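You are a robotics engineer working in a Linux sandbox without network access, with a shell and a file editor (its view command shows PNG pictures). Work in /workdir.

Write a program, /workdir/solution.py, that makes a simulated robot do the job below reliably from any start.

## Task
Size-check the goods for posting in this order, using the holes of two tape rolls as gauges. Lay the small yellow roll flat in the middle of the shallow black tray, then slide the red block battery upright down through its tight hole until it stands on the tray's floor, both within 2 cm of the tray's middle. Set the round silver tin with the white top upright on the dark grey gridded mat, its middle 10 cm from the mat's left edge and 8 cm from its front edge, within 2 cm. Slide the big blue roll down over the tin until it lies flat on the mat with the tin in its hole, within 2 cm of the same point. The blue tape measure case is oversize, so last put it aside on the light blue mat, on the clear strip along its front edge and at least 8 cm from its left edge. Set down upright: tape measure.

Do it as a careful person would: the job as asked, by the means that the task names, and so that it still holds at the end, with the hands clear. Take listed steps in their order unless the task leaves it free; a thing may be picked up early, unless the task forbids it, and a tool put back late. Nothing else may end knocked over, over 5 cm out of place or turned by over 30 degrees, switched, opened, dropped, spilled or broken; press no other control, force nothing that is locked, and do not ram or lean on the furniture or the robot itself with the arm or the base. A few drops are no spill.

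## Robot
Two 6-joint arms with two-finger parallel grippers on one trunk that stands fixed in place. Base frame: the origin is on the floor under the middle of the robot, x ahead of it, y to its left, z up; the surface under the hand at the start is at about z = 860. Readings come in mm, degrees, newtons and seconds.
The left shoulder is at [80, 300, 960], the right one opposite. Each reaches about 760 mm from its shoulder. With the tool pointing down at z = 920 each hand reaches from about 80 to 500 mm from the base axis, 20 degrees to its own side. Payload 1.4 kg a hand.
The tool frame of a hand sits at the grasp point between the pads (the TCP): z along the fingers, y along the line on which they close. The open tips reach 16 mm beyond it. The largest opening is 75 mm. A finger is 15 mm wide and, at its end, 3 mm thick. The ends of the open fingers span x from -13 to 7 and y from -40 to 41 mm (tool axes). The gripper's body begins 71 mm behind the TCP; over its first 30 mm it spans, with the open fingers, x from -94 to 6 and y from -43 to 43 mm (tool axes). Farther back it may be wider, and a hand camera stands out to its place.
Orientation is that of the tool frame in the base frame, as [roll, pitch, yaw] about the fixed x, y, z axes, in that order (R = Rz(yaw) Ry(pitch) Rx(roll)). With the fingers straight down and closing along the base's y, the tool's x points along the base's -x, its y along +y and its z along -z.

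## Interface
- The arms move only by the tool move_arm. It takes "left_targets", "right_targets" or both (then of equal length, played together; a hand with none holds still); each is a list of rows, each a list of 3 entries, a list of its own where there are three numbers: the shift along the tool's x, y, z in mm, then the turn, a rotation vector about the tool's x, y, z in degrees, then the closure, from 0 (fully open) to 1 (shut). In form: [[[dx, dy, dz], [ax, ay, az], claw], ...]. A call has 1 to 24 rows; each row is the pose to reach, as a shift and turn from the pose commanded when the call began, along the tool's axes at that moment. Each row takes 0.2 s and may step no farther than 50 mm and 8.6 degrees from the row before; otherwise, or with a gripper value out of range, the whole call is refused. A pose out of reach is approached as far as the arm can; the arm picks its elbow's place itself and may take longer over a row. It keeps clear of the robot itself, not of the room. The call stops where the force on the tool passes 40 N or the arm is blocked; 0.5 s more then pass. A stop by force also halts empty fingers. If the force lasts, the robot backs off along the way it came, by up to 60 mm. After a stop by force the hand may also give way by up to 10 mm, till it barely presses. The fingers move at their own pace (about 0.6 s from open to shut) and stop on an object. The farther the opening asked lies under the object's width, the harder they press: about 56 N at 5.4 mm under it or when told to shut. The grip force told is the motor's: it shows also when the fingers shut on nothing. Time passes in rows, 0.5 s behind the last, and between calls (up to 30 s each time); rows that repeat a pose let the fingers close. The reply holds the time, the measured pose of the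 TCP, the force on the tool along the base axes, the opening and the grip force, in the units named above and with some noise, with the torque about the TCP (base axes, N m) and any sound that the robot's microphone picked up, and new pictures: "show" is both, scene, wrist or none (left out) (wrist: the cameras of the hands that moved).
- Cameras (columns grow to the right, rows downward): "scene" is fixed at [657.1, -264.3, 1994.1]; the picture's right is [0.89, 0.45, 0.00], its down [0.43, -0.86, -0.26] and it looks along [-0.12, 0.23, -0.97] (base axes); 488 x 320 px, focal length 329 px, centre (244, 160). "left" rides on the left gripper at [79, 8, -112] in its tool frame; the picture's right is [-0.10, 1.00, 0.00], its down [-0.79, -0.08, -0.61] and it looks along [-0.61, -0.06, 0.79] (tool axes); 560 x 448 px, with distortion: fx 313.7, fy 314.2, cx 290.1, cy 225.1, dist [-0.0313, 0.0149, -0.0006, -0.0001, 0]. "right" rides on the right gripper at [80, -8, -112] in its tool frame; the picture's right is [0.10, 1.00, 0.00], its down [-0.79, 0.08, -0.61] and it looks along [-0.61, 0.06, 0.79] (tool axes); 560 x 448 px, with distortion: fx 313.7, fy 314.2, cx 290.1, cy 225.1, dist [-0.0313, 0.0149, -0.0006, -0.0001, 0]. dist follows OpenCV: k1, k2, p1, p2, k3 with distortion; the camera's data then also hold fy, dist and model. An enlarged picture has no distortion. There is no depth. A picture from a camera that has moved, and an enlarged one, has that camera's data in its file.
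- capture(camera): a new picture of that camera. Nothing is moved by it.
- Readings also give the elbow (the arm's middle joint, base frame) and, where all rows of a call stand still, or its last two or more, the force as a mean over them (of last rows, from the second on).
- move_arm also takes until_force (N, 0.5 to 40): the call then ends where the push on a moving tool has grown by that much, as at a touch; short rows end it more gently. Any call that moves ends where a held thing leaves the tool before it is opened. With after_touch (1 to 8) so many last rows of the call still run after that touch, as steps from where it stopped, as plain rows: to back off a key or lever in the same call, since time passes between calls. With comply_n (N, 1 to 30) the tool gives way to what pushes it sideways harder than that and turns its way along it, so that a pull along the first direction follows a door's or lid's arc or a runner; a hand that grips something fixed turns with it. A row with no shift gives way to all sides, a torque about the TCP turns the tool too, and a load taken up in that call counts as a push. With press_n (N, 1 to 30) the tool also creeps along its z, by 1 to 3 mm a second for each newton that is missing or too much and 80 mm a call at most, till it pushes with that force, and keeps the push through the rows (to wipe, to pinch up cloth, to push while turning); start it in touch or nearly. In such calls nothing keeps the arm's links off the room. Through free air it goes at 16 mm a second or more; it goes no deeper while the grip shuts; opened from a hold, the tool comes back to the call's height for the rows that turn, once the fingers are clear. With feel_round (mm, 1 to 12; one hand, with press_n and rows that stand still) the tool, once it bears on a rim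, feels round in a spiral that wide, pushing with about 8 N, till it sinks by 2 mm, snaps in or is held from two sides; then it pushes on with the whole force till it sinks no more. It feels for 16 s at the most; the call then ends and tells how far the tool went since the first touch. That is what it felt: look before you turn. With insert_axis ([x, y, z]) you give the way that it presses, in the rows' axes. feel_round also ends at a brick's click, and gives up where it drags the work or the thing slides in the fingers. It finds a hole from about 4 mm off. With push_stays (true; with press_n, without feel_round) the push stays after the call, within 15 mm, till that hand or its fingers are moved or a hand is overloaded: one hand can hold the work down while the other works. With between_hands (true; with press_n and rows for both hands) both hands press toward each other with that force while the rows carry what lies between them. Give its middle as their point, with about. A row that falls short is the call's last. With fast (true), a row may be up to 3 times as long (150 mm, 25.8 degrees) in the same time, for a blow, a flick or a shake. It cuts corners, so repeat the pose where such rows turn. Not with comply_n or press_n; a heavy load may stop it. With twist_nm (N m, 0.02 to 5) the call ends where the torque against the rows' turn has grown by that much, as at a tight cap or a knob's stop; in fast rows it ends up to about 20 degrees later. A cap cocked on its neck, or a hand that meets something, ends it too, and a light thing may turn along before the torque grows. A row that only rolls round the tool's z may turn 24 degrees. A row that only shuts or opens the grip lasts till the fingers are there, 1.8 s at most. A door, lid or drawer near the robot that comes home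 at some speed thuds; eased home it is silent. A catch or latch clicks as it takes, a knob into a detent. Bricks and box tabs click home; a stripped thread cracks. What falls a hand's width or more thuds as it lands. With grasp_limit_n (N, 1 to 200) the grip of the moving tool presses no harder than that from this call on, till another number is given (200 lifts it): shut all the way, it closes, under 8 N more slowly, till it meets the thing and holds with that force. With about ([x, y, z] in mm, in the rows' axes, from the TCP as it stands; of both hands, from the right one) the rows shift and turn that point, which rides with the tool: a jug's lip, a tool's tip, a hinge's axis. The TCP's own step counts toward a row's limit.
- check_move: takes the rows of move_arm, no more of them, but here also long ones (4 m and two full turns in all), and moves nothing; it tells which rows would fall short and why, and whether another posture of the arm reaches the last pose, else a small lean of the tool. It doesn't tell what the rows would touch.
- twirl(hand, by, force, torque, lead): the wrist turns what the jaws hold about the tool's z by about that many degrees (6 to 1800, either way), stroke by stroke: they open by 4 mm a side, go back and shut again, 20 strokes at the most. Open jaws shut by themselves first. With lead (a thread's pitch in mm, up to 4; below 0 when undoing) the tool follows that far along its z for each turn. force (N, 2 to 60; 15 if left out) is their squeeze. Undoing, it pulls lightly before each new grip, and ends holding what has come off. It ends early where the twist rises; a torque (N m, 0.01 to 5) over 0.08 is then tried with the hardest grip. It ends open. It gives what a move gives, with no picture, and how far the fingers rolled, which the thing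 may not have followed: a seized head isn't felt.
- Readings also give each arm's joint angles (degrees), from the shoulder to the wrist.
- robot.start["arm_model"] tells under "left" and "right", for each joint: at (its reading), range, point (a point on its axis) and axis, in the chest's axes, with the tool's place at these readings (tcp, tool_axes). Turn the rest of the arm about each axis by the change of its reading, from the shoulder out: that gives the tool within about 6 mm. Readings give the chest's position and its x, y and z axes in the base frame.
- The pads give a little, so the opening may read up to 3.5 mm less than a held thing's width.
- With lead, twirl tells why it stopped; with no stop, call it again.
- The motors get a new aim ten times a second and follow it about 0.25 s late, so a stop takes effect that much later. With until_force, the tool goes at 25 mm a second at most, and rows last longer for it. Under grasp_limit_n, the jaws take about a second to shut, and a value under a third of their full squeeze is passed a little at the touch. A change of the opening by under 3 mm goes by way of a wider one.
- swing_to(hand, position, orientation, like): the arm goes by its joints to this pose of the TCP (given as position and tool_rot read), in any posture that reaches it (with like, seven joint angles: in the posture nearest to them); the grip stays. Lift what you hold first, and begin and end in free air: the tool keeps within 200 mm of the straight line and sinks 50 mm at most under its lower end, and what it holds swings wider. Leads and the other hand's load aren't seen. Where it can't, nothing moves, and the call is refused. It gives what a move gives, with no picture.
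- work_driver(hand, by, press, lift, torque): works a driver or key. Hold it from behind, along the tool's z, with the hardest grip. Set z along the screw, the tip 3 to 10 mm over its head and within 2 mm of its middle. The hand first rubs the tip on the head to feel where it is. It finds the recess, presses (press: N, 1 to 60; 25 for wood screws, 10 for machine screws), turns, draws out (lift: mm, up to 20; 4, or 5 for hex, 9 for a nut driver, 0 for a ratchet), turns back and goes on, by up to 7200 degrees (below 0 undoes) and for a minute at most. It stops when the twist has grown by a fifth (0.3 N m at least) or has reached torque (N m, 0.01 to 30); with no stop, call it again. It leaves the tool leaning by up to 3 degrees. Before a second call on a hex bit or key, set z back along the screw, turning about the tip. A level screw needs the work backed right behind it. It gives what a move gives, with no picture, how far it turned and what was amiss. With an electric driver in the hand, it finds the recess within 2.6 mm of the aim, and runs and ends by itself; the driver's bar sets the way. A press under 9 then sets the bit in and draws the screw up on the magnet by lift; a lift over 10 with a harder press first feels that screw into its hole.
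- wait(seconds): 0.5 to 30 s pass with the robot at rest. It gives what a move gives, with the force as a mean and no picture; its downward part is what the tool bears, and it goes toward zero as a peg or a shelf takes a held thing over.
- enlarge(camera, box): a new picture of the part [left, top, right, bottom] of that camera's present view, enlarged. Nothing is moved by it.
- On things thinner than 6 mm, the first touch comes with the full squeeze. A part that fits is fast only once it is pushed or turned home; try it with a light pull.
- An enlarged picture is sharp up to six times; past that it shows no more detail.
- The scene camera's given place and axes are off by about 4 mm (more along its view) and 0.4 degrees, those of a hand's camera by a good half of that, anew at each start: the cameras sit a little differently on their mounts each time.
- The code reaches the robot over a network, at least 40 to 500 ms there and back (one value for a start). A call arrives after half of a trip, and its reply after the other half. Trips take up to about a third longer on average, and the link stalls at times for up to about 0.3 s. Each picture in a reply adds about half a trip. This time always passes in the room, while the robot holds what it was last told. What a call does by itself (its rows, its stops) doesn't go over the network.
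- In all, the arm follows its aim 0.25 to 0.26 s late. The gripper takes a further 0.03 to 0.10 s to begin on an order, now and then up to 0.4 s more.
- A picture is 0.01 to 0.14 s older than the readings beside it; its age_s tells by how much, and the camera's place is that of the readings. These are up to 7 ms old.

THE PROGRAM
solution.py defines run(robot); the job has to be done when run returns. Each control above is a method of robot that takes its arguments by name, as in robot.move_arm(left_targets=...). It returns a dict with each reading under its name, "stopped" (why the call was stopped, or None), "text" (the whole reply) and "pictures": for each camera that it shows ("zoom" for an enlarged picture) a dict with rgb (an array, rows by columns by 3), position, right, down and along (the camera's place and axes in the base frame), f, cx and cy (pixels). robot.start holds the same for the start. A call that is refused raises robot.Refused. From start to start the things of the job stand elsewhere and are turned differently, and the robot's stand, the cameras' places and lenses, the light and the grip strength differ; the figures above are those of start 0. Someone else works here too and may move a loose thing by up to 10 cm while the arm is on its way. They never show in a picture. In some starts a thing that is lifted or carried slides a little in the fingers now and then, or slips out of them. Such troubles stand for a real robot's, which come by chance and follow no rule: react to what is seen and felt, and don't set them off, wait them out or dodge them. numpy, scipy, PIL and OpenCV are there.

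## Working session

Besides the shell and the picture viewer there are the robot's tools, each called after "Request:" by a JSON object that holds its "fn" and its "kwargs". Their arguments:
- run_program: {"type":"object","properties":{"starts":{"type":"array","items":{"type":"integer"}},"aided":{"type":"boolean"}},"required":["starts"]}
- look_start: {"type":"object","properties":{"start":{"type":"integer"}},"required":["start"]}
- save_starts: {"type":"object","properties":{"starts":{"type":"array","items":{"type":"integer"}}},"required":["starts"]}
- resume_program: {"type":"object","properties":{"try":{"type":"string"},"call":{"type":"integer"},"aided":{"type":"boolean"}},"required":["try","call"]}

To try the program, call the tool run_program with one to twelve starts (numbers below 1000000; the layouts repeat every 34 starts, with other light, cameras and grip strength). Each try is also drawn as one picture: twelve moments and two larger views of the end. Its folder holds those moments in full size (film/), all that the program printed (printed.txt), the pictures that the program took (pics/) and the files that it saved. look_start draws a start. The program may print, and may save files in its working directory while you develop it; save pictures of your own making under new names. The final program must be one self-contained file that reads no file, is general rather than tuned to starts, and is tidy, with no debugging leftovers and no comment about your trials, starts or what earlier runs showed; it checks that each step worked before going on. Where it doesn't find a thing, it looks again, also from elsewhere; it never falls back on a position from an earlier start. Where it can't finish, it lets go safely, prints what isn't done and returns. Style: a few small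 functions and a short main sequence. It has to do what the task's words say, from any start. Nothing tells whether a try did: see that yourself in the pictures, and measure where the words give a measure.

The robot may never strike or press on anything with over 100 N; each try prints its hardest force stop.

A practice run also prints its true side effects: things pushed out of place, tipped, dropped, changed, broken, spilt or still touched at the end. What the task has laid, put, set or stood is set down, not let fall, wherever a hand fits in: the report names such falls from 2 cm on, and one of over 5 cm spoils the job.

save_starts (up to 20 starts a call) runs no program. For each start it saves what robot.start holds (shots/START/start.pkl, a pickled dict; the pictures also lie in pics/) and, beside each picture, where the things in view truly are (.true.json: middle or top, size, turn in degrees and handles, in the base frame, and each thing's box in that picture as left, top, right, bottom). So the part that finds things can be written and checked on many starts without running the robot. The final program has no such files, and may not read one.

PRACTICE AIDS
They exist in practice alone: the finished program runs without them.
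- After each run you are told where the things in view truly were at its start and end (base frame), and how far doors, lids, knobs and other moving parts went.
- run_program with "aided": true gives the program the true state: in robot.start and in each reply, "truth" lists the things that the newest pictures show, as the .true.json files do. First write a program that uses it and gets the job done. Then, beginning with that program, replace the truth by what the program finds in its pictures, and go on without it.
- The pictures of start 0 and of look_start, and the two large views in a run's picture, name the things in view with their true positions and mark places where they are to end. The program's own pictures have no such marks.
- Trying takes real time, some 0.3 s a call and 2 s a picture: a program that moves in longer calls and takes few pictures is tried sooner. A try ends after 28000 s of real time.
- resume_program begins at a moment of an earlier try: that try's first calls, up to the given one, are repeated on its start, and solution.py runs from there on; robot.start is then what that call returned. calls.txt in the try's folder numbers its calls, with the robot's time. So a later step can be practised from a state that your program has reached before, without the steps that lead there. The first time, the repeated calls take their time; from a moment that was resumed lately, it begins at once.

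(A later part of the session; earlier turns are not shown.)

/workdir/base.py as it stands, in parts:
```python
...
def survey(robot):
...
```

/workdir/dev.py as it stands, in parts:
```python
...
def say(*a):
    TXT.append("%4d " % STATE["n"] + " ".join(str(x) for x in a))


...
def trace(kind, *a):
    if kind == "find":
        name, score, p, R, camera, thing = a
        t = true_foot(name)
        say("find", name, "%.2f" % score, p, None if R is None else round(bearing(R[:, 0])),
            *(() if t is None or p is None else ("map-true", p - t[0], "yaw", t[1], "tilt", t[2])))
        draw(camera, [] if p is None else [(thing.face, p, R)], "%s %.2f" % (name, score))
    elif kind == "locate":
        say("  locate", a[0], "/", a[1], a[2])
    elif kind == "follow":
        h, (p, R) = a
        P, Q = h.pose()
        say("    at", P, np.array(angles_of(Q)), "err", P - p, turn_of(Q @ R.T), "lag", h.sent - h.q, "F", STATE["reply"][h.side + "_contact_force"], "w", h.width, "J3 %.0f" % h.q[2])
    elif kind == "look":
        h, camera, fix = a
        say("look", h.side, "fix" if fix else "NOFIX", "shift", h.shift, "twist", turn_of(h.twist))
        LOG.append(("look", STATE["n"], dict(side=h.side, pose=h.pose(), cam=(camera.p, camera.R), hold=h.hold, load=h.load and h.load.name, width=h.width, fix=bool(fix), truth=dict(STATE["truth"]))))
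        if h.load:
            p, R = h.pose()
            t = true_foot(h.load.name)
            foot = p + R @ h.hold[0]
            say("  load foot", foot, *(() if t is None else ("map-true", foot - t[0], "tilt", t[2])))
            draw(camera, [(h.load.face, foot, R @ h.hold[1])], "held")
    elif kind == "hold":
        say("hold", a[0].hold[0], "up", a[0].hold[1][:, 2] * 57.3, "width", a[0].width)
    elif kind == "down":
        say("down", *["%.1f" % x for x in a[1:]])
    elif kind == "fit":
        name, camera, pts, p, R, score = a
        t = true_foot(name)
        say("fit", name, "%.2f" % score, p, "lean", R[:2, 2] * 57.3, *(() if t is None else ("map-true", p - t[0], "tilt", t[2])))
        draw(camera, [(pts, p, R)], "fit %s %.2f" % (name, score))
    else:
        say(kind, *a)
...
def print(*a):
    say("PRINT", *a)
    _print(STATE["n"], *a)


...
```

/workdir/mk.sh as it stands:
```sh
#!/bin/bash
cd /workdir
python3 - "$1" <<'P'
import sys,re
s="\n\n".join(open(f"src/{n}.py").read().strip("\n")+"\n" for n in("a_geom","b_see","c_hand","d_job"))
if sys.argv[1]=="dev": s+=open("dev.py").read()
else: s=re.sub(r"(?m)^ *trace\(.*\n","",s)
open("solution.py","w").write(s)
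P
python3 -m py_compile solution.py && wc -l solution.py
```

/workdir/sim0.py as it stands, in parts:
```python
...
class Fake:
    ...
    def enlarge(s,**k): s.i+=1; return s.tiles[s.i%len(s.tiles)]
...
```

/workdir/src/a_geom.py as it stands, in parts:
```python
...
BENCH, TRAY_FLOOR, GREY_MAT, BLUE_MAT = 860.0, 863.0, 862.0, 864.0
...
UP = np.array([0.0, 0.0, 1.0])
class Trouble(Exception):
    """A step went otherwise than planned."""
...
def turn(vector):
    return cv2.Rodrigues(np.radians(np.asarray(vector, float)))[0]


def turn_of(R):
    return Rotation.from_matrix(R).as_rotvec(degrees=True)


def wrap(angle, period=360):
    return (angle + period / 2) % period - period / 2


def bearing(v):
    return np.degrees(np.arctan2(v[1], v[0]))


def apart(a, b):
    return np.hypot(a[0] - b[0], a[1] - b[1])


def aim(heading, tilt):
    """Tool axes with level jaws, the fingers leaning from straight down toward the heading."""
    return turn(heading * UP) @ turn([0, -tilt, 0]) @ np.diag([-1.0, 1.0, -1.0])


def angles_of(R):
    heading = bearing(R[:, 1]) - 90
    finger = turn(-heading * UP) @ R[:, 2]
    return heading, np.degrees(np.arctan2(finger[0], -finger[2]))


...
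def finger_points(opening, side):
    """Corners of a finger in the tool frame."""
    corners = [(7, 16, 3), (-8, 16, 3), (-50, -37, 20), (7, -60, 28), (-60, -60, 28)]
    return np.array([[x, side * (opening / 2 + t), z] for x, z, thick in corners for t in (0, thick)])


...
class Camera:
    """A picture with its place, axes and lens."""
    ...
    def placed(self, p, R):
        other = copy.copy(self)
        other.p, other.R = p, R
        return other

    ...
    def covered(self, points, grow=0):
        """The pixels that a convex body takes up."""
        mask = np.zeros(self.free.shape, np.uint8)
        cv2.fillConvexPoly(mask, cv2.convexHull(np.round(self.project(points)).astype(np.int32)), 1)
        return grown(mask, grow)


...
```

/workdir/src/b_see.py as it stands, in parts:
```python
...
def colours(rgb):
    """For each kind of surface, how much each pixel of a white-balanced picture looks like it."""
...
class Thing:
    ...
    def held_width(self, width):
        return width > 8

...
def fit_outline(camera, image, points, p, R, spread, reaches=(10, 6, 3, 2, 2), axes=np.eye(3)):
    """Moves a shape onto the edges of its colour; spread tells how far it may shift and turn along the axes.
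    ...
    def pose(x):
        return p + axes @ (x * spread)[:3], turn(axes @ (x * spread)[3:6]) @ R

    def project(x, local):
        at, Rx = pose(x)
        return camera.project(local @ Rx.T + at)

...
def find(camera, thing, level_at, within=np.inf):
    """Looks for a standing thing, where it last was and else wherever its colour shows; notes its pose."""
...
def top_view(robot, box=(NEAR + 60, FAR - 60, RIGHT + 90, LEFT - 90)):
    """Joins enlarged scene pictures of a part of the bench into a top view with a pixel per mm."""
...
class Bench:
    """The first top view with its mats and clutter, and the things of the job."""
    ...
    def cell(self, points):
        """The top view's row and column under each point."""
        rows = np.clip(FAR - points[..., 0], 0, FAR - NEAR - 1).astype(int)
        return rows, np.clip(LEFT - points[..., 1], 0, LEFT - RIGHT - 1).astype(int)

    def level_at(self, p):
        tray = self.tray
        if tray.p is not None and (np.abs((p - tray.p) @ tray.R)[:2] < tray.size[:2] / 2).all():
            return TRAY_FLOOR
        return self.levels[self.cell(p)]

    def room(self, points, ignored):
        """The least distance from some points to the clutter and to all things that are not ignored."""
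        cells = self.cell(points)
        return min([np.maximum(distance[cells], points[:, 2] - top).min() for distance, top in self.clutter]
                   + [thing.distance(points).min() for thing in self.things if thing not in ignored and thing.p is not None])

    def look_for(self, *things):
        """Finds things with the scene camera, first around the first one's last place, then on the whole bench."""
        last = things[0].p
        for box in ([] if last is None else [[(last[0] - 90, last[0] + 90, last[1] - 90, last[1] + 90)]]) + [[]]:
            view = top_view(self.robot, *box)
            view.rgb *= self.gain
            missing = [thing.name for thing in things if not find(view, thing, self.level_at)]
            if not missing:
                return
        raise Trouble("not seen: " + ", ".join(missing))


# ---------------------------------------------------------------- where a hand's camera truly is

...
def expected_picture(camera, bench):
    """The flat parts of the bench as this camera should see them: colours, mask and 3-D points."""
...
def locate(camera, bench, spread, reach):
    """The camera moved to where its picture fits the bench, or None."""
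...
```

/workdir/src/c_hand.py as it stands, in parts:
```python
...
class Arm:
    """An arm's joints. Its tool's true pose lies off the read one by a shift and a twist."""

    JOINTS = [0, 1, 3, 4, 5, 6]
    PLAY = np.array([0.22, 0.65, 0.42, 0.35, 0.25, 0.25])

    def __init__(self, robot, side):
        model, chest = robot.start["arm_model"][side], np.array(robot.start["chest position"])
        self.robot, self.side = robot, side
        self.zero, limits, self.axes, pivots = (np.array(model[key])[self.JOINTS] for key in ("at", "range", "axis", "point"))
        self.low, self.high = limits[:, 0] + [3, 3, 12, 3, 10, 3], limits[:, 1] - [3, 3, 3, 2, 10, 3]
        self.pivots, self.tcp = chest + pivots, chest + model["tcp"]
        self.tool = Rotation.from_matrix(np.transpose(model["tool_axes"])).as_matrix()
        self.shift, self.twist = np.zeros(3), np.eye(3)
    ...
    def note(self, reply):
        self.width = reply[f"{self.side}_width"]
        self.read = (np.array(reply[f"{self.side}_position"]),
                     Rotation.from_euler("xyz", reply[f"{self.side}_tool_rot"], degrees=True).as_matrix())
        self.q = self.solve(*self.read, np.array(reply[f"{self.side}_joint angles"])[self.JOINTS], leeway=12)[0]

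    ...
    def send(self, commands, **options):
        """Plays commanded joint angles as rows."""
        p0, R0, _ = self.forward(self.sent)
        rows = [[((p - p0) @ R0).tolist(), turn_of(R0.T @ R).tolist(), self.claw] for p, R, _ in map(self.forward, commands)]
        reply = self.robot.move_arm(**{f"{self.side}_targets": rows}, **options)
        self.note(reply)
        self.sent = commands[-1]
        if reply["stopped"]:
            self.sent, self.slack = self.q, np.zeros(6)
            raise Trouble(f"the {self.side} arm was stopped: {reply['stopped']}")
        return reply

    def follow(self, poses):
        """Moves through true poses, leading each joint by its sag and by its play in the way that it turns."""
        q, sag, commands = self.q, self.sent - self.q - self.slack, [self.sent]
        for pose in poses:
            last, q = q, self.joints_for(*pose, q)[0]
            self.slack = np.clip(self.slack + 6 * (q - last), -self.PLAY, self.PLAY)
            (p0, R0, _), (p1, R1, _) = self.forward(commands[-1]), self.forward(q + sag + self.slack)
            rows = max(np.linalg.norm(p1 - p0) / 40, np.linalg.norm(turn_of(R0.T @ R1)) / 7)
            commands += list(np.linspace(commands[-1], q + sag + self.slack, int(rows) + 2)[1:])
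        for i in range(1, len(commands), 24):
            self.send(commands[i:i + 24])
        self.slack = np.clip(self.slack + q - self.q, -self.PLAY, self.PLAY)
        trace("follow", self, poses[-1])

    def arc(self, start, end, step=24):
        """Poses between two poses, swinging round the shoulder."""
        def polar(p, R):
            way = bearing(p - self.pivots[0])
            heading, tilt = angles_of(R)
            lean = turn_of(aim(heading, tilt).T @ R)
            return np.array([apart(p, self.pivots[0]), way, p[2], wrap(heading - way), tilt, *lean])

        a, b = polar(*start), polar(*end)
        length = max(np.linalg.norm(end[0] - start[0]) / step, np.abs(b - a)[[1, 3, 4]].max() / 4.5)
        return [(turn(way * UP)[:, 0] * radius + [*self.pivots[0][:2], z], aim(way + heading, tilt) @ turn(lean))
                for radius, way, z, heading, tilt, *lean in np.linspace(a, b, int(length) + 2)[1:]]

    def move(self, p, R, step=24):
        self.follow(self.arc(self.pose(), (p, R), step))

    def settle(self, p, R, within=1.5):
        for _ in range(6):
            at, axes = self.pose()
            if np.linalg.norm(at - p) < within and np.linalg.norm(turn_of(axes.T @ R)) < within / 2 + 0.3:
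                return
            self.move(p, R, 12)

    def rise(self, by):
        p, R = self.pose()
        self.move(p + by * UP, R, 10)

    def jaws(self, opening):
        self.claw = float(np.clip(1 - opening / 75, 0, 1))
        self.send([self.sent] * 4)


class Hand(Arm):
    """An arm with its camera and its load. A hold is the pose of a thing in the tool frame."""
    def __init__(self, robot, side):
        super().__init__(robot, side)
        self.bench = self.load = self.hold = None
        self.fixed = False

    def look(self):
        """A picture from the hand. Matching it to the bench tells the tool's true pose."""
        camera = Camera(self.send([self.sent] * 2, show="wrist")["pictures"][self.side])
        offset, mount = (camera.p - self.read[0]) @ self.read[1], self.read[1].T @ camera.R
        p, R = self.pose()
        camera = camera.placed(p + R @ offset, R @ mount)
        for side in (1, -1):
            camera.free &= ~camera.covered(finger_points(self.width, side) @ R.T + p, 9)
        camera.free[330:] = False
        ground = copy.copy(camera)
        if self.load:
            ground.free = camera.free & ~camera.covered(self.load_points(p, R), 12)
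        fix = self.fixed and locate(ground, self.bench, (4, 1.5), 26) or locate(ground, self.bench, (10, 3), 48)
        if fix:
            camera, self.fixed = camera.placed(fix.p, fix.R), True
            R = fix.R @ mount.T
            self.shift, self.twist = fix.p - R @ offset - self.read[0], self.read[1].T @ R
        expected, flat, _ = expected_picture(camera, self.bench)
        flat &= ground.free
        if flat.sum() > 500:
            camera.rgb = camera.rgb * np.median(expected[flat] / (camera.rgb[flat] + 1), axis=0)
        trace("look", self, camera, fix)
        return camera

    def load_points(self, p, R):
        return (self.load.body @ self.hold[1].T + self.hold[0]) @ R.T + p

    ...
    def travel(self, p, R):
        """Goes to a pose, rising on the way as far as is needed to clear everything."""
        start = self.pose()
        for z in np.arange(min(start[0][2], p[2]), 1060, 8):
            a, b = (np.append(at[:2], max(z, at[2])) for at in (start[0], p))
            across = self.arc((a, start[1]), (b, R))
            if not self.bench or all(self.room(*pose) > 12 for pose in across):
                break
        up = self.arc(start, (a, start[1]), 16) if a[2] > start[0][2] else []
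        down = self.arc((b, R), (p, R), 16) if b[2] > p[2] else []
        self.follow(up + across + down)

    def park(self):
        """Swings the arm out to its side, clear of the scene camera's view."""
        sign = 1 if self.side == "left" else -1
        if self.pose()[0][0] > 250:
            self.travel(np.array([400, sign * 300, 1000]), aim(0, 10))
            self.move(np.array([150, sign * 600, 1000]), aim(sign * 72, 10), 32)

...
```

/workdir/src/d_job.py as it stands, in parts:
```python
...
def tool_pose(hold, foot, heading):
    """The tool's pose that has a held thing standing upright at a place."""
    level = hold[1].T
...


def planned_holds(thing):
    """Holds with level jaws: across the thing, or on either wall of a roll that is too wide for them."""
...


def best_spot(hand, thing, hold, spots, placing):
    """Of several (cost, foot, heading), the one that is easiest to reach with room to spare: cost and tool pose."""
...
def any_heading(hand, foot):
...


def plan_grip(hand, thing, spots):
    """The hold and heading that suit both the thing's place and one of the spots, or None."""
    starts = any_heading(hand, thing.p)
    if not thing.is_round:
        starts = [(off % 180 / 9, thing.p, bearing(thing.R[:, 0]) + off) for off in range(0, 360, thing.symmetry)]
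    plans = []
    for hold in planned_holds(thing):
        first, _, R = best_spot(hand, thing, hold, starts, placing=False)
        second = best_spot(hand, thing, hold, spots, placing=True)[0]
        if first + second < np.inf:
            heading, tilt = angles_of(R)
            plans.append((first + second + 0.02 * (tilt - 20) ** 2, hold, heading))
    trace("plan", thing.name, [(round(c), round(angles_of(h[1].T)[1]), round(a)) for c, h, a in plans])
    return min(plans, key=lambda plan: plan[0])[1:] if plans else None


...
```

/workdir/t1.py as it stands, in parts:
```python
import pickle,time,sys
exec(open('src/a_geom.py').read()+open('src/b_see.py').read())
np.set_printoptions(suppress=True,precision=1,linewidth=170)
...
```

```bash
cd /workdir; python3 - <<'E'
s=open('src/c_hand.py').read()
s=s.replace('''    PLAY = np.array([0.22, 0.65, 0.42, 0.35, 0.25, 0.25])
''','''    PLAY = np.array([0.2, 0.62, 0.42, 0.38, 0.28, 0.22])
    LEAD = np.array([1.0, 3.0, 2.0, 1.5, 1.5, 2.0])
''').replace("self.slack + 6 * (q - last)","self.slack + self.LEAD * (q - last)")
s=s.replace('''        for i in range(1, len(commands), 24):
''','''        commands += commands[-1:] * (len(commands) > 3)
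        for i in range(1, len(commands), 24):
''')
s=s.replace('''    def settle(self, p, R, within=1.5):
        for _ in range(6):
            at, axes = self.pose()
            if np.linalg.norm(at - p) < within and np.linalg.norm(turn_of(axes.T @ R)) < within / 2 + 0.3:
                return
            self.move(p, R, 12)
''','''    def settle(self, p, R, within):
        for moves in range(6):
            at, axes = self.pose()
            if apart(at, p) < within and abs(at[2] - p[2]) < within + 1 and np.linalg.norm(turn_of(axes.T @ R)) < 1.2:
                return
            if moves > 1 and np.linalg.norm(at - p) > 9:
                raise Trouble(f"the {self.side} hand is held up")
            self.move(p, R, 10)
''')
s=s.replace('''        start = self.pose()
        for z in np.arange(min(start[0][2], p[2]), 1060, 8):
            a, b = (np.append(at[:2], max(z, at[2])) for at in (start[0], p))
            across = self.arc((a, start[1]), (b, R))
            if not self.bench or all(self.room(*pose) > 12 for pose in across):
                break
        up = self.arc(start, (a, start[1]), 16) if a[2] > start[0][2] else []
        down = self.arc((b, R), (p, R), 16) if b[2] > p[2] else []
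        self.follow(up + across + down)
''','''        start, step = self.pose(), 12 if self.load else 24
        margin = min(9 if self.load else 25, self.room(*start), self.room(p, R)) - 1
        for z in np.arange(min(start[0][2], p[2]), 1060, 4):
            a, b = (np.append(at[:2], max(z, at[2])) for at in (start[0], p))
            if all(self.room(*pose) > margin for pose in self.arc((a, start[1]), (b, R), 12)):
                break
        trace("travel", self, margin, a, b)
        if a[2] > start[0][2]:
            self.settle(a, start[1], 4)
        down = self.arc((b, R), (p, R), step) if b[2] > p[2] else []
        self.follow(self.arc(self.pose(), (b, R), step) + down)
''')
s=s.replace('''            self.travel(np.array([400, sign * 300, 1000]), aim(0, 10))
''','''            (self.travel if self.bench else self.move)(np.array([400, sign * 300, 1000]), aim(0, 10))
''')
s=s.replace("np.abs(b - a)[[1, 3, 4]].max() / 4.5)","np.abs(b - a)[[1, 3, 4]].max() / min(4.5, step / 3))")
s=s.replace('''        self.note(reply)
        self.sent = commands[-1]
''','''        self.note(reply)
        self.sent = commands[-1]
''')
a=s.index('    def look(self):'); b=s.index('    def load_points')
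s=s[:a]+'''    def mounted(self, shot):
        """A picture of the hand's camera at the tool's true pose, with the fingers masked."""
        camera, (p, R) = Camera(shot), self.pose()
        to_true = R @ self.read[1].T
        camera = camera.placed(p + to_true @ (camera.p - self.read[0]), to_true @ camera.R)
        for side in (1, -1):
            camera.free &= ~camera.covered(finger_points(self.width, side) @ R.T + p, camera.f[0] / 35)
        camera.free[max(0, int(camera.centre[1] + camera.f[1] / 3)):] = False
        return camera

    def look(self):
        """A picture from the hand. Matching it to the bench tells the tool's true pose."""
        shot = self.send([self.sent] * 2, show="wrist")["pictures"][self.side]
        camera, (p, R) = self.mounted(shot), self.pose()
        if self.load:
            camera.free &= ~camera.covered(self.load_points(p, R), 12)
        fix = self.fixed and locate(camera, self.bench, (4, 1.5), 26) or locate(camera, self.bench, (10, 3), 48)
        if fix:
            change = fix.R @ camera.R.T
            self.shift, self.twist = fix.p + change @ (p - camera.p) - self.read[0], self.read[1].T @ change @ R
            camera, self.fixed = fix, True
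        expected, flat, _ = expected_picture(camera, self.bench)
        flat &= camera.free
        if flat.sum() > 500:
            self.gain = np.median(expected[flat] / (camera.rgb[flat] + 1), axis=0)
        camera = self.mounted(shot)
        camera.rgb *= self.gain
        trace("look", self, camera, fix)
        return camera

    def close_up(self, camera, points):
        """An enlarged picture of what the last one shows around some points."""
        pixels, full = camera.project(points), np.array(camera.free.shape[::-1])
        size = full * np.clip(((np.ptp(pixels, axis=0) + 60) / full).max(), 0.2, 0.95)
        corner = np.clip((pixels.min(0) + pixels.max(0) - size) / 2, 0, full - size - 0.01)
        reply = self.robot.enlarge(camera=self.side, box=[*corner.tolist(), *(corner + size).tolist()])
        camera = self.mounted(reply["pictures"]["zoom"])
        camera.rgb *= self.gain
        return camera

'''+s[b:]
s=s.replace("        self.fixed = False\n","        self.fixed, self.gain = False, np.ones(3, np.float32)\n")
open('src/c_hand.py','w').write(s)

s=open('src/b_see.py').read()
a=s.index('    def look_for('); b=s.index('# ---------------------------------------------------------------- where a hand')
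s=s[:a]+'''    def survey(self):
        """Looks for all things with the scene camera; returns those that it does not see."""
        view = top_view(self.robot)
        view.rgb *= self.gain
        return [thing for thing in self.things if not find(view, thing, self.level_at, within=200)]


'''+s[b:]
open('src/b_see.py','w').write(s)

s=open('src/d_job.py').read()
a=s.index('def plan_grip(')
s=s[:a]+'''def plan_grip(hands, thing, spots):
    """The hand, hold and heading that suit both the thing's place and one of the spots, or None."""
    plans = []
    for hand in hands:
        starts = any_heading(hand, thing.p)
        if not thing.is_round:
            starts = [(off % 180 / 9, thing.p, bearing(thing.R[:, 0]) + off) for off in range(0, 360, thing.symmetry)]
        for hold in planned_holds(thing):
            cost, _, R = best_spot(hand, thing, hold, starts, placing=False)
            if cost < np.inf:
                heading, tilt = angles_of(R)
                cost += best_spot(hand, thing, hold, spots(hand), placing=True)[0] + 0.02 * (tilt - 20) ** 2
                plans.append((cost, hand, hold, heading))
    trace("plan", thing.name, [(c.round(), k.side[0], round(angles_of(h[1].T)[1]), round(a)) for c, k, h, a in sorted(plans, key=lambda plan: plan[0])[:3]])
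    cost, *plan = min(plans, key=lambda plan: plan[0], default=[np.inf])
    return plan if cost < np.inf else None


def pick_up(hand, thing, hold, heading):
    hand.jaws(thing.opening)
    above = (thing.size[2] - thing.grip + 30) * UP
    p, R = tool_pose(hold, thing.p, heading)
    hand.travel(p + above + 10 * UP - 10 * turn(heading * UP)[:, 0], aim(heading, min(angles_of(R)[1], 35)))
    place, yaw = thing.p, bearing(thing.R[:, 0])
    seen = find(hand.look(), thing, hand.bench.level_at, within=130)
    turned = wrap(bearing(thing.R[:, 0]) - yaw, 180)
    if not seen or apart(place, thing.p) > 12 or abs(turned) > 15:
        raise Trouble(f"the {thing.name} is not where it was")
    p, R = tool_pose(hold, thing.p, heading + turned)
    hand.settle(p + above - 8 * UP, R, 3)
    hand.look()
    hand.settle(p + above - 12 * UP, R, 2)
    hand.settle(p, R, 2)
    hand.jaws(0)
    if not thing.held_width(hand.width):
        raise Trouble(f"the {thing.name} was missed")
    hand.load, hand.hold = thing, hold
    find(hand.look(), thing, hand.bench.level_at, within=15)
    p, R = hand.pose()
    hand.hold = (thing.p - p) @ R, R.T @ thing.R
    trace("hold", hand)
    hand.settle(p + 20 * UP, R, 4)


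def check_hold(hand, camera, level=None):
    """Measures how the load has slid in the fingers; level is that of its foot, if it bears on something."""
    thing, (p, R) = hand.load, hand.pose()
    camera = hand.close_up(camera, hand.load_points(p, R))
    axes = turn(angles_of(R)[0] * UP)
    grip, thing_R = p + R @ (hand.hold[0] + hand.hold[1][:, 2] * thing.grip), R @ hand.hold[1]
    spread = [1.5, 0.7, 5, 1, 5, 0.7]
    if level is not None:
        ray = grip - camera.p
        grip, spread = grip + ray * (level + thing.grip - grip[2]) / ray[2], [4, 0.7, 0.2, 1, 2, 0.7]
    points = thing.face - thing.grip * UP
    grip, thing_R, score = fit_outline(camera, colours(camera.rgb)[thing.colour], points, grip, thing_R, spread, axes=axes)
    trace("fit", thing.name, camera, thing.face, grip - thing_R[:, 2] * thing.grip, thing_R, score)
    if score > 0.5:
        hand.hold = (grip - thing_R[:, 2] * thing.grip - p) @ R, R.T @ thing_R


def lower(hand, p, R):
    """Lets the load down in short steps, true over its place, till it bears; returns its height over that place."""
    stalls = 0
    while stalls < 3 and hand.pose()[0][2] > p[2] - 15:
        z = hand.pose()[0][2]
        hand.follow([(np.append(p[:2], z - 3), R)])
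        stalls = stalls + 1 if z - hand.pose()[0][2] < 1.2 else 0
    return hand.pose()[0][2] - p[2]


def let_go(hand):
    thing, (p, R) = hand.load, hand.pose()
    hand.follow([(p + 4 * UP, R)])
    hand.load = None
    thing.p, thing.R = p + R @ hand.hold[0], turn(bearing((R @ hand.hold[1])[:, 0]) * UP)
    hand.jaws(thing.release)
    hand.move(p + (thing.size[2] - thing.grip + 35) * UP, R, 8)


def fit_on_mate(hand, heading):
    """Slides the battery into its roll, or the roll over its tin, with a new look after each touch of the rim."""
    thing, mate, level = hand.load, hand.load.mate, None
    for _ in range(6):
        for gap, within in ((5, 1.5), (3.5, 0.7)):
            camera = hand.look()
            check_hold(hand, camera, level)
            if not thing.by_wall:
                camera.free &= ~camera.covered(hand.load_points(*hand.pose()), 4)
                find(camera, mate, hand.bench.level_at, within=60)
            p, R = tool_pose(hand.hold, mate.p, heading)
            if thing.by_wall:
                p += 3 * R[:, 1] * -np.sign(hand.hold[0][1])
            if level is not None:
                hand.rise(6)
            hand.settle(p + (mate.size[2] + gap) * UP, R, within)
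            level = None
        height = lower(hand, p, R)
        trace("down", hand, height)
        if height < 6:
            return
        if height > mate.size[2] - 5:
            level = mate.p[2] + mate.size[2]
        else:
            hand.rise(mate.size[2] + 8 - height)
    raise Trouble(f"the {thing.name} does not go down")


def set_down(hand, spots):
    thing = hand.load
    _, p, R = best_spot(hand, thing, hand.hold, spots, placing=True)
    if p is None:
        raise Trouble(f"the place of the {thing.name} is out of reach")
    if thing.mate and apart(p + R @ hand.hold[0], thing.mate.p) < 1:
        hand.travel(p + (thing.mate.size[2] + 11) * UP, R)
        fit_on_mate(hand, angles_of(R)[0])
    else:
        hand.travel(p + 18 * UP, R)
        hand.look()
        hand.settle(p + 8 * UP, R, 2.5)
        height = lower(hand, p, R)
        trace("down", hand, height)
    trace("look", hand, hand.look(), None)
    let_go(hand)


def recover(hand):
    """Gets the hand clear after a trouble."""
    if hand.load and hand.width > 8:
        hand.rise(15)
        set_down(hand, free_spots(hand, hand.load))
        return
    if hand.load:
        p, R = hand.pose()
        hand.load.p, hand.load = p + R @ hand.hold[0], None
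    elif hand.width > 8:
        hand.jaws(min(hand.width + 15, 75))
    hand.rise(45)


# ---------------------------------------------------------------- the job

def free_spots(hand, thing):
    """Places on the bare bench near a thing's last one."""
    feet = [thing.p + [x, y, 0] for x in (0, -40, -80, -120) for y in (-60, -30, 0, 30, 60)]
    return [(apart(foot, thing.p) / 5, np.append(foot[:2], BENCH), bearing(foot - hand.pivots[0]))
            for foot in feet if hand.bench.level_at(foot) == BENCH and hand.bench.flat[hand.bench.cell(foot - [40, 0, 0])]]


def strip_spots(bench):
    left, right, back, across = bench.blue_mat
    along = bearing(-across)
    return [(1.5 * off + (70 - margin) / 5, right - margin * across + (26 + off / 5) * back, along - off)
            for off in range(0, 46, 5) for margin in (43, 55, 70)]


def on_strip(bench, p):
    left, right, back, across = bench.blue_mat
    return 14 < (p - right) @ back < 46 and (p - left) @ across > 115 and (right - p) @ across > 30


def do_step(hands, thing, spots, is_done):
    bench = hands[0].bench
    for _ in range(8):
        if thing not in bench.unseen and is_done():
            return True
        plan = plan_grip(hands, thing, spots)
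        places = spots if plan else lambda hand: free_spots(hand, thing)
        plan = plan or plan_grip(hands, thing, places)
        if not plan:
            return False
        hand = plan[0]
        try:
            pick_up(hand, thing, *plan[1:])
            set_down(hand, places(hand))
        except Trouble as trouble:
            print(trouble)
            recover(hand)
        hand.park()
        bench.unseen = bench.survey()
    return False


def run(robot):
    hands = [Hand(robot, "left"), Hand(robot, "right")]
    for hand in hands:
        hand.park()
    bench = hands[0].bench = hands[1].bench = Bench(robot)
    bench.unseen = []
    tray, yellow, battery, tin, blue, case = bench.things
    corner, _, back, across = bench.grey_mat
    point = corner + 100 * across + 80 * back
    steps = [(yellow, lambda hand: any_heading(hand, np.append(tray.p[:2], TRAY_FLOOR)), lambda: apart(yellow.p, tray.p) < 9),
             (battery, lambda hand: any_heading(hand, yellow.p), lambda: apart(battery.p, yellow.p) < 5),
             (tin, lambda hand: any_heading(hand, point), lambda: apart(tin.p, point) < 8),
             (blue, lambda hand: any_heading(hand, tin.p), lambda: apart(blue.p, tin.p) < 11),
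             (case, lambda hand: strip_spots(bench), lambda: on_strip(bench, case.p))]
    for thing, spots, is_done in steps:
        if not do_step(hands, thing, spots, is_done):
            print("not done:", thing.name)
            return
    print("done")
'''
open('src/d_job.py','w').write(s)
s=open('dev.py').read()
s=s.replace('''    elif kind == "down":''','''    elif kind == "travel":
        h, margin, A, B = a
        if h.load:
            say("travel margin %.0f" % margin, "foot height %.0f" % (max(A[2], B[2]) + (h.pose()[1] @ h.hold[0])[2] - 860))
    elif kind == "down":''').replace('''        say("find", name''','''        if camera.free.shape[1] > 1000 and thing.p is not None and p is not None and apart(p, thing.p) < 1 and score > 0.6:
            return
        say("find", name''').replace('''"lag", h.sent - h.q, ''','')
open('dev.py','w').write(s)
E
./mk.sh dev
```

```text
1022 solution.py
```

Request:
{"fn": "run_program", "kwargs": {"starts": [0,1,2,3], "aided": true}}

```text
start 0: the program ran to its end; ended at 121 s after 74 calls; force stops 0; side effects: parts tray was pushed out of place; block battery is still touched; picture: runs/009_start0/film.png
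truly, at the start (base frame, mm): insulating tape middle [563.0, -150.0, 869.0], turned -162.0 degrees; antistatic tray top [530.0, -10.0, 863.0], turned -90.0 degrees; block battery middle [458.0, -341.0, 884.0], turned 90.0 degrees; alcohol pad tin middle [548.0, 353.0, 871.0], turned 97.0 degrees; gridded bench mat middle [844.0, 63.0, 861.0], turned -90.0 degrees; masking tape middle [532.0, 167.0, 872.0], turned 135.0 degrees; tape measure middle [546.0, -395.0, 893.0], turned -71.0 degrees; blue mat front top [677.0, -25.0, 864.0], turned -90.0 degrees; fine screwdriver middle [621.0, -376.0, 865.0], turned 92.0 degrees; fine screwdriver middle [638.0, -380.0, 865.0], turned 90.0 degrees; fine screwdriver middle [655.0, -384.0, 865.0], turned 88.0 degrees; antistatic tray middle [530.0, -10.0, 871.0], turned -90.0 degrees; solder reel middle [692.0, -405.0, 873.0], turned -90.0 degrees; green test board middle [735.0, -335.0, 865.0], turned -86.0 degrees; four-port controller board middle [726.0, 76.0, 882.0], turned -90.0 degrees; antistatic brush middle [640.0, 620.0, 868.0], turned 0.0 degrees
truly, at the end (base frame, mm): insulating tape middle [459.0, -332.0, 873.0], turned -164.0 degrees; antistatic tray top [471.0, -290.0, 863.0], turned -89.0 degrees; block battery middle [461.0, -337.0, 905.0], turned 175.0 degrees; alcohol pad tin middle [548.0, 353.0, 871.0], turned 97.0 degrees; gridded bench mat middle [844.0, 63.0, 861.0], turned -90.0 degrees; masking tape middle [532.0, 167.0, 872.0], turned 135.0 degrees; tape measure middle [546.0, -396.0, 893.0], turned -70.0 degrees; blue mat front top [677.0, -25.0, 864.0], turned -90.0 degrees; antistatic tray middle [471.0, -290.0, 871.0], turned -89.0 degrees; fine screwdriver middle [621.0, -376.0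, 865.0], turned 92.0 degrees; fine screwdriver middle [638.0, -380.0, 865.0], turned 90.0 degrees; fine screwdriver middle [655.0, -384.0, 865.0], turned 88.0 degrees; solder reel middle [692.0, -405.0, 873.0], turned -90.0 degrees; green test board middle [735.0, -335.0, 865.0], turned -86.0 degrees; iron cord middle [747.0, -524.0, 867.0]; memory card middle [807.0, -345.0, 879.0], turned -90.0 degrees
truly, parts that move: disc hub turns from 0 (shut) to 360 (open) degrees: -0 at the start, -0 to -0 on the way, -0 at the end; fan push switch slides from 0 (shut) to 3 (open) mm: -0 at the start, -0 to -0 on the way, -0 at the end
68 the right hand is held up
74 rouble(f"the {self.side} hand is held up")
<run_path>.Trouble: the right hand is held up

During handling of the above exception, another exception occurred:

Traceback (most recent call last):
  File "solution.py", line 1017, in run
    _run(Recorder(robot))
    ~~~~^^^^^^^^^^^^^^^^^
  File "solution.py", line 901, in run
    if not do_step(hands, thing, spots, is_done):
           ~~~~~~~^^^^^^^^^^^^^^^^^^^^^^^^^^^^^^
  File "solution.py", line 880, in do_step
    recover(hand)
    ~~~~~~~^^^^^^
  File "solution.py", line 833, in recover
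    set_down(hand, free_spots(hand, hand.load))
    ~~~~~~~~^^^^^^^^^^^^^^^^^^^^^^^^^^^^^^^^^^^
  File "solution.py", line 822, in set_down
    hand.settle(p + 8 * UP, R, 2.5)
    ~~~~~~~~~~~^^^^^^^^^^^^^^^^^^^^
  File "solution.py", line 569, in settle
    raise Trouble(f"the {self.side} hand is held up")
<run_path>.Trouble: the right hand is held up

calls 74 clock 120.7 cpu 14

start 1: the program ran to its end; ended at 103 s after 67 calls; force stops 0; side effects: block battery is still touched; picture: runs/009_start1/film.png
truly, at the start (base frame, mm): insulating tape middle [485.0, -176.0, 869.0], turned 5.0 degrees; antistatic tray top [480.0, -10.0, 863.0], turned -90.0 degrees; block battery middle [550.0, -227.0, 884.0], turned 6.0 degrees; alcohol pad tin middle [526.0, 312.0, 871.0], turned -110.0 degrees; gridded bench mat middle [794.0, 63.0, 861.0], turned -90.0 degrees; masking tape middle [476.0, 164.0, 872.0], turned -74.0 degrees; tape measure middle [448.0, -351.0, 893.0], turned 115.0 degrees; blue mat front top [627.0, -25.0, 864.0], turned -90.0 degrees; supply lead plug middle [638.0, 400.0, 863.0], turned -90.0 degrees; fine screwdriver middle [571.0, -376.0, 865.0], turned 92.0 degrees; fine screwdriver middle [588.0, -380.0, 865.0], turned 90.0 degrees; fine screwdriver middle [605.0, -384.0, 865.0], turned 88.0 degrees; antistatic tray middle [480.0, -10.0, 871.0], turned -90.0 degrees; four-port controller board middle [676.0, 76.0, 882.0], turned -90.0 degrees; solder reel middle [642.0, -405.0, 873.0], turned -90.0 degrees; antistatic brush middle [590.0, 620.0, 868.0], turned 0.0 degrees
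truly, at the end (base frame, mm): insulating tape middle [458.0, -23.0, 873.0], turned 11.0 degrees; antistatic tray top [479.0, -10.0, 863.0], turned -90.0 degrees; block battery middle [451.0, -29.0, 907.0], turned 34.0 degrees; alcohol pad tin middle [526.0, 312.0, 871.0], turned -110.0 degrees; gridded bench mat middle [794.0, 63.0, 861.0], turned -90.0 degrees; masking tape middle [476.0, 164.0, 872.0], turned -74.0 degrees; tape measure middle [448.0, -351.0, 893.0], turned 115.0 degrees; blue mat front top [627.0, -25.0, 864.0], turned -90.0 degrees; antistatic tray middle [479.0, -10.0, 871.0], turned -90.0 degrees; four-port controller board middle [676.0, 76.0, 882.0], turned -90.0 degrees; card loader board middle [690.0, -63.0, 882.0], turned -88.0 degrees; disc hub middle [720.0, -53.0, 919.0], turned to -0.0 degrees (shut 0.0, open 360.0); perforated steel shield middle [723.0, -40.0, 871.0], turned -90.0 degrees; silicone soldering mat middle [714.0, 3.0, 864.0], turned -89.0 degrees; printed drive tray middle [730.0, -55.0, 897.0], turned -90.0 degrees; printed fan bracket middle [750.0, 99.0, 890.0], turned -94.0 degrees
truly, parts that move: disc hub turns from 0 (shut) to 360 (open) degrees: -0 at the start, -0 to -0 on the way, -0 at the end; fan push switch slides from 0 (shut) to 3 (open) mm: -0 at the start, -0 to -0 on the way, -0 at the end
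64 the right hand is held up
67 andling of the above exception, another exception occurred:

Traceback (most recent call last):
  File "solution.py", line 1017, in run
    _run(Recorder(robot))
    ~~~~^^^^^^^^^^^^^^^^^
  File "solution.py", line 901, in run
    if not do_step(hands, thing, spots, is_done):
           ~~~~~~~^^^^^^^^^^^^^^^^^^^^^^^^^^^^^^
  File "solution.py", line 880, in do_step
    recover(hand)
    ~~~~~~~^^^^^^
  File "solution.py", line 833, in recover
    set_down(hand, free_spots(hand, hand.load))
    ~~~~~~~~^^^^^^^^^^^^^^^^^^^^^^^^^^^^^^^^^^^
  File "solution.py", line 820, in set_down
    hand.travel(p + 18 * UP, R)
    ~~~~~~~~~~~^^^^^^^^^^^^^^^^
  File "solution.py", line 647, in travel
    self.settle(a, start[1], 4)
    ~~~~~~~~~~~^^^^^^^^^^^^^^^^
  File "solution.py", line 569, in settle
    raise Trouble(f"the {self.side} hand is held up")
<run_path>.Trouble: the right hand is held up

calls 67 clock 103.2 cpu 12

start 2: the program ran to its end; ended at 107 s after 72 calls; force stops 0; side effects: parts tray was pushed out of place; block battery is still touched; picture: runs/009_start2/film.png
truly, at the start (base frame, mm): insulating tape middle [550.0, -167.0, 869.0], turned 46.0 degrees; antistatic tray top [530.0, -10.0, 863.0], turned -90.0 degrees; block battery middle [582.0, -271.0, 884.0], turned 106.0 degrees; alcohol pad tin middle [568.0, 324.0, 871.0], turned -25.0 degrees; gridded bench mat middle [844.0, 63.0, 861.0], turned -90.0 degrees; masking tape middle [518.0, 195.0, 872.0], turned -68.0 degrees; tape measure middle [526.0, -355.0, 893.0], turned 126.0 degrees; blue mat front top [677.0, -25.0, 864.0], turned -90.0 degrees; fine screwdriver middle [621.0, -376.0, 865.0], turned 92.0 degrees; fine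 screwdriver middle [638.0, -380.0, 865.0], turned 90.0 degrees; fine screwdriver middle [655.0, -384.0, 865.0], turned 88.0 degrees; antistatic tray middle [530.0, -10.0, 871.0], turned -90.0 degrees; solder reel middle [692.0, -405.0, 873.0], turned -90.0 degrees; green test board middle [735.0, -335.0, 865.0], turned -86.0 degrees; four-port controller board middle [726.0, 76.0, 882.0], turned -90.0 degrees; antistatic brush middle [640.0, 620.0, 868.0], turned 0.0 degrees
truly, at the end (base frame, mm): insulating tape middle [573.0, -262.0, 873.0], turned 50.0 degrees; antistatic tray top [562.0, -221.0, 863.0], turned -85.0 degrees; block battery middle [576.0, -264.0, 905.0], turned 94.0 degrees; alcohol pad tin middle [568.0, 324.0, 871.0], turned -25.0 degrees; gridded bench mat middle [844.0, 63.0, 861.0], turned -90.0 degrees; masking tape middle [518.0, 195.0, 872.0], turned -68.0 degrees; tape measure middle [526.0, -355.0, 893.0], turned 126.0 degrees; blue mat front top [677.0, -25.0, 864.0], turned -90.0 degrees; antistatic tray middle [562.0, -221.0, 871.0], turned -85.0 degrees; fine screwdriver middle [621.0, -376.0, 865.0], turned 92.0 degrees; fine screwdriver middle [638.0, -380.0, 865.0], turned 90.0 degrees; fine screwdriver middle [655.0, -384.0, 865.0], turned 88.0 degrees; green test board middle [735.0, -335.0, 865.0], turned -86.0 degrees; solder reel middle [692.0, -405.0, 873.0], turned -90.0 degrees; memory card middle [807.0, -345.0, 879.0], turned -90.0 degrees; card loader board middle [740.0, -63.0, 882.0], turned -88.0 degrees
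truly, parts that move: disc hub turns from 0 (shut) to 360 (open) degrees: -0 at the start, -0 to -0 on the way, -0 at the end; fan push switch slides from 0 (shut) to 3 (open) mm: -0 at the start, -0 to -0 on the way, -0 at the end; reset lever turns from 0 (shut) to 22 (open) degrees: -0 at the start, -0 to -0 on the way, -0 at the end
67 the right hand is held up
72 rouble(f"the {self.side} hand is held up")
<run_path>.Trouble: the right hand is held up

During handling of the above exception, another exception occurred:

Traceback (most recent call last):
  File "solution.py", line 1017, in run
    _run(Recorder(robot))
    ~~~~^^^^^^^^^^^^^^^^^
  File "solution.py", line 901, in run
    if not do_step(hands, thing, spots, is_done):
           ~~~~~~~^^^^^^^^^^^^^^^^^^^^^^^^^^^^^^
  File "solution.py", line 880, in do_step
    recover(hand)
    ~~~~~~~^^^^^^
  File "solution.py", line 833, in recover
    set_down(hand, free_spots(hand, hand.load))
    ~~~~~~~~^^^^^^^^^^^^^^^^^^^^^^^^^^^^^^^^^^^
  File "solution.py", line 822, in set_down
    hand.settle(p + 8 * UP, R, 2.5)
    ~~~~~~~~~~~^^^^^^^^^^^^^^^^^^^^
  File "solution.py", line 569, in settle
    raise Trouble(f"the {self.side} hand is held up")
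<run_path>.Trouble: the right hand is held up

calls 72 clock 107.2 cpu 13

start 3: the program ran to its end; ended at 404 s after 303 calls; force stops 0; side effects: none; picture: runs/009_start3/film.png
truly, at the start (base frame, mm): insulating tape middle [477.0, -185.0, 869.0], turned 169.0 degrees; antistatic tray top [480.0, -60.0, 863.0], turned -90.0 degrees; block battery middle [547.0, -257.0, 884.0], turned -108.0 degrees; alcohol pad tin middle [512.0, 290.0, 871.0], turned 0.0 degrees; gridded bench mat middle [794.0, 13.0, 861.0], turned -90.0 degrees; masking tape middle [473.0, 139.0, 872.0], turned 4.0 degrees; tape measure middle [485.0, -457.0, 893.0], turned 47.0 degrees; blue mat front top [627.0, -75.0, 864.0], turned -90.0 degrees; fine screwdriver middle [571.0, -426.0, 865.0], turned 92.0 degrees; fine screwdriver middle [588.0, -430.0, 865.0], turned 90.0 degrees; supply lead plug middle [638.0, 350.0, 863.0], turned -90.0 degrees; antistatic tray middle [480.0, -60.0, 871.0], turned -90.0 degrees; fine screwdriver middle [605.0, -434.0, 865.0], turned 88.0 degrees; solder reel middle [642.0, -455.0, 873.0], turned -90.0 degrees; green test board middle [685.0, -385.0, 865.0], turned -86.0 degrees; antistatic brush middle [590.0, 570.0, 868.0], turned 0.0 degrees
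truly, at the end (base frame, mm): insulating tape middle [478.0, -60.0, 873.0], turned 109.0 degrees; block battery middle [478.0, -60.0, 888.0], turned -153.0 degrees; alcohol pad tin middle [650.0, 213.0, 873.0], turned -10.0 degrees; gridded bench mat middle [794.0, 13.0, 861.0], turned -90.0 degrees; masking tape middle [650.0, 210.0, 874.0], turned 15.0 degrees; tape measure middle [632.0, -174.0, 897.0], turned 47.0 degrees; blue mat front top [627.0, -75.0, 864.0], turned -90.0 degrees; cleaning cloth middle [418.0, 718.0, 861.0], its own corners [[332.0, 793.0, 861.0], [343.0, 636.0, 861.0], [500.0, 645.0, 861.0], [489.0, 802.0, 861.0]], 100% lying open; antistatic brush middle [590.0, 570.0, 868.0], turned 0.0 degrees
truly, parts that move: disc hub turns from 0 (shut) to 360 (open) degrees: -0 at the start, -0 to -0 on the way, 0 at the end; fan push switch slides from 0 (shut) to 3 (open) mm: -0 at the start, -0 to -0 on the way, -0 at the end; fan rotor turns from 0 (shut) to 360 (open) degrees: 0 at the start, 0 to 0 on the way, 0 at the end; reset lever turns from 0 (shut) to 22 (open) degrees: -0 at the start, -0 to -0 on the way, -0 at the end; voltage dial turns from 0 (shut) to 240 (open) degrees: 0 at the start, 0 to 0 on the way, 0 at the end
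155 the tin is not where it was
303 done
calls 303 clock 400.3 cpu 45
```

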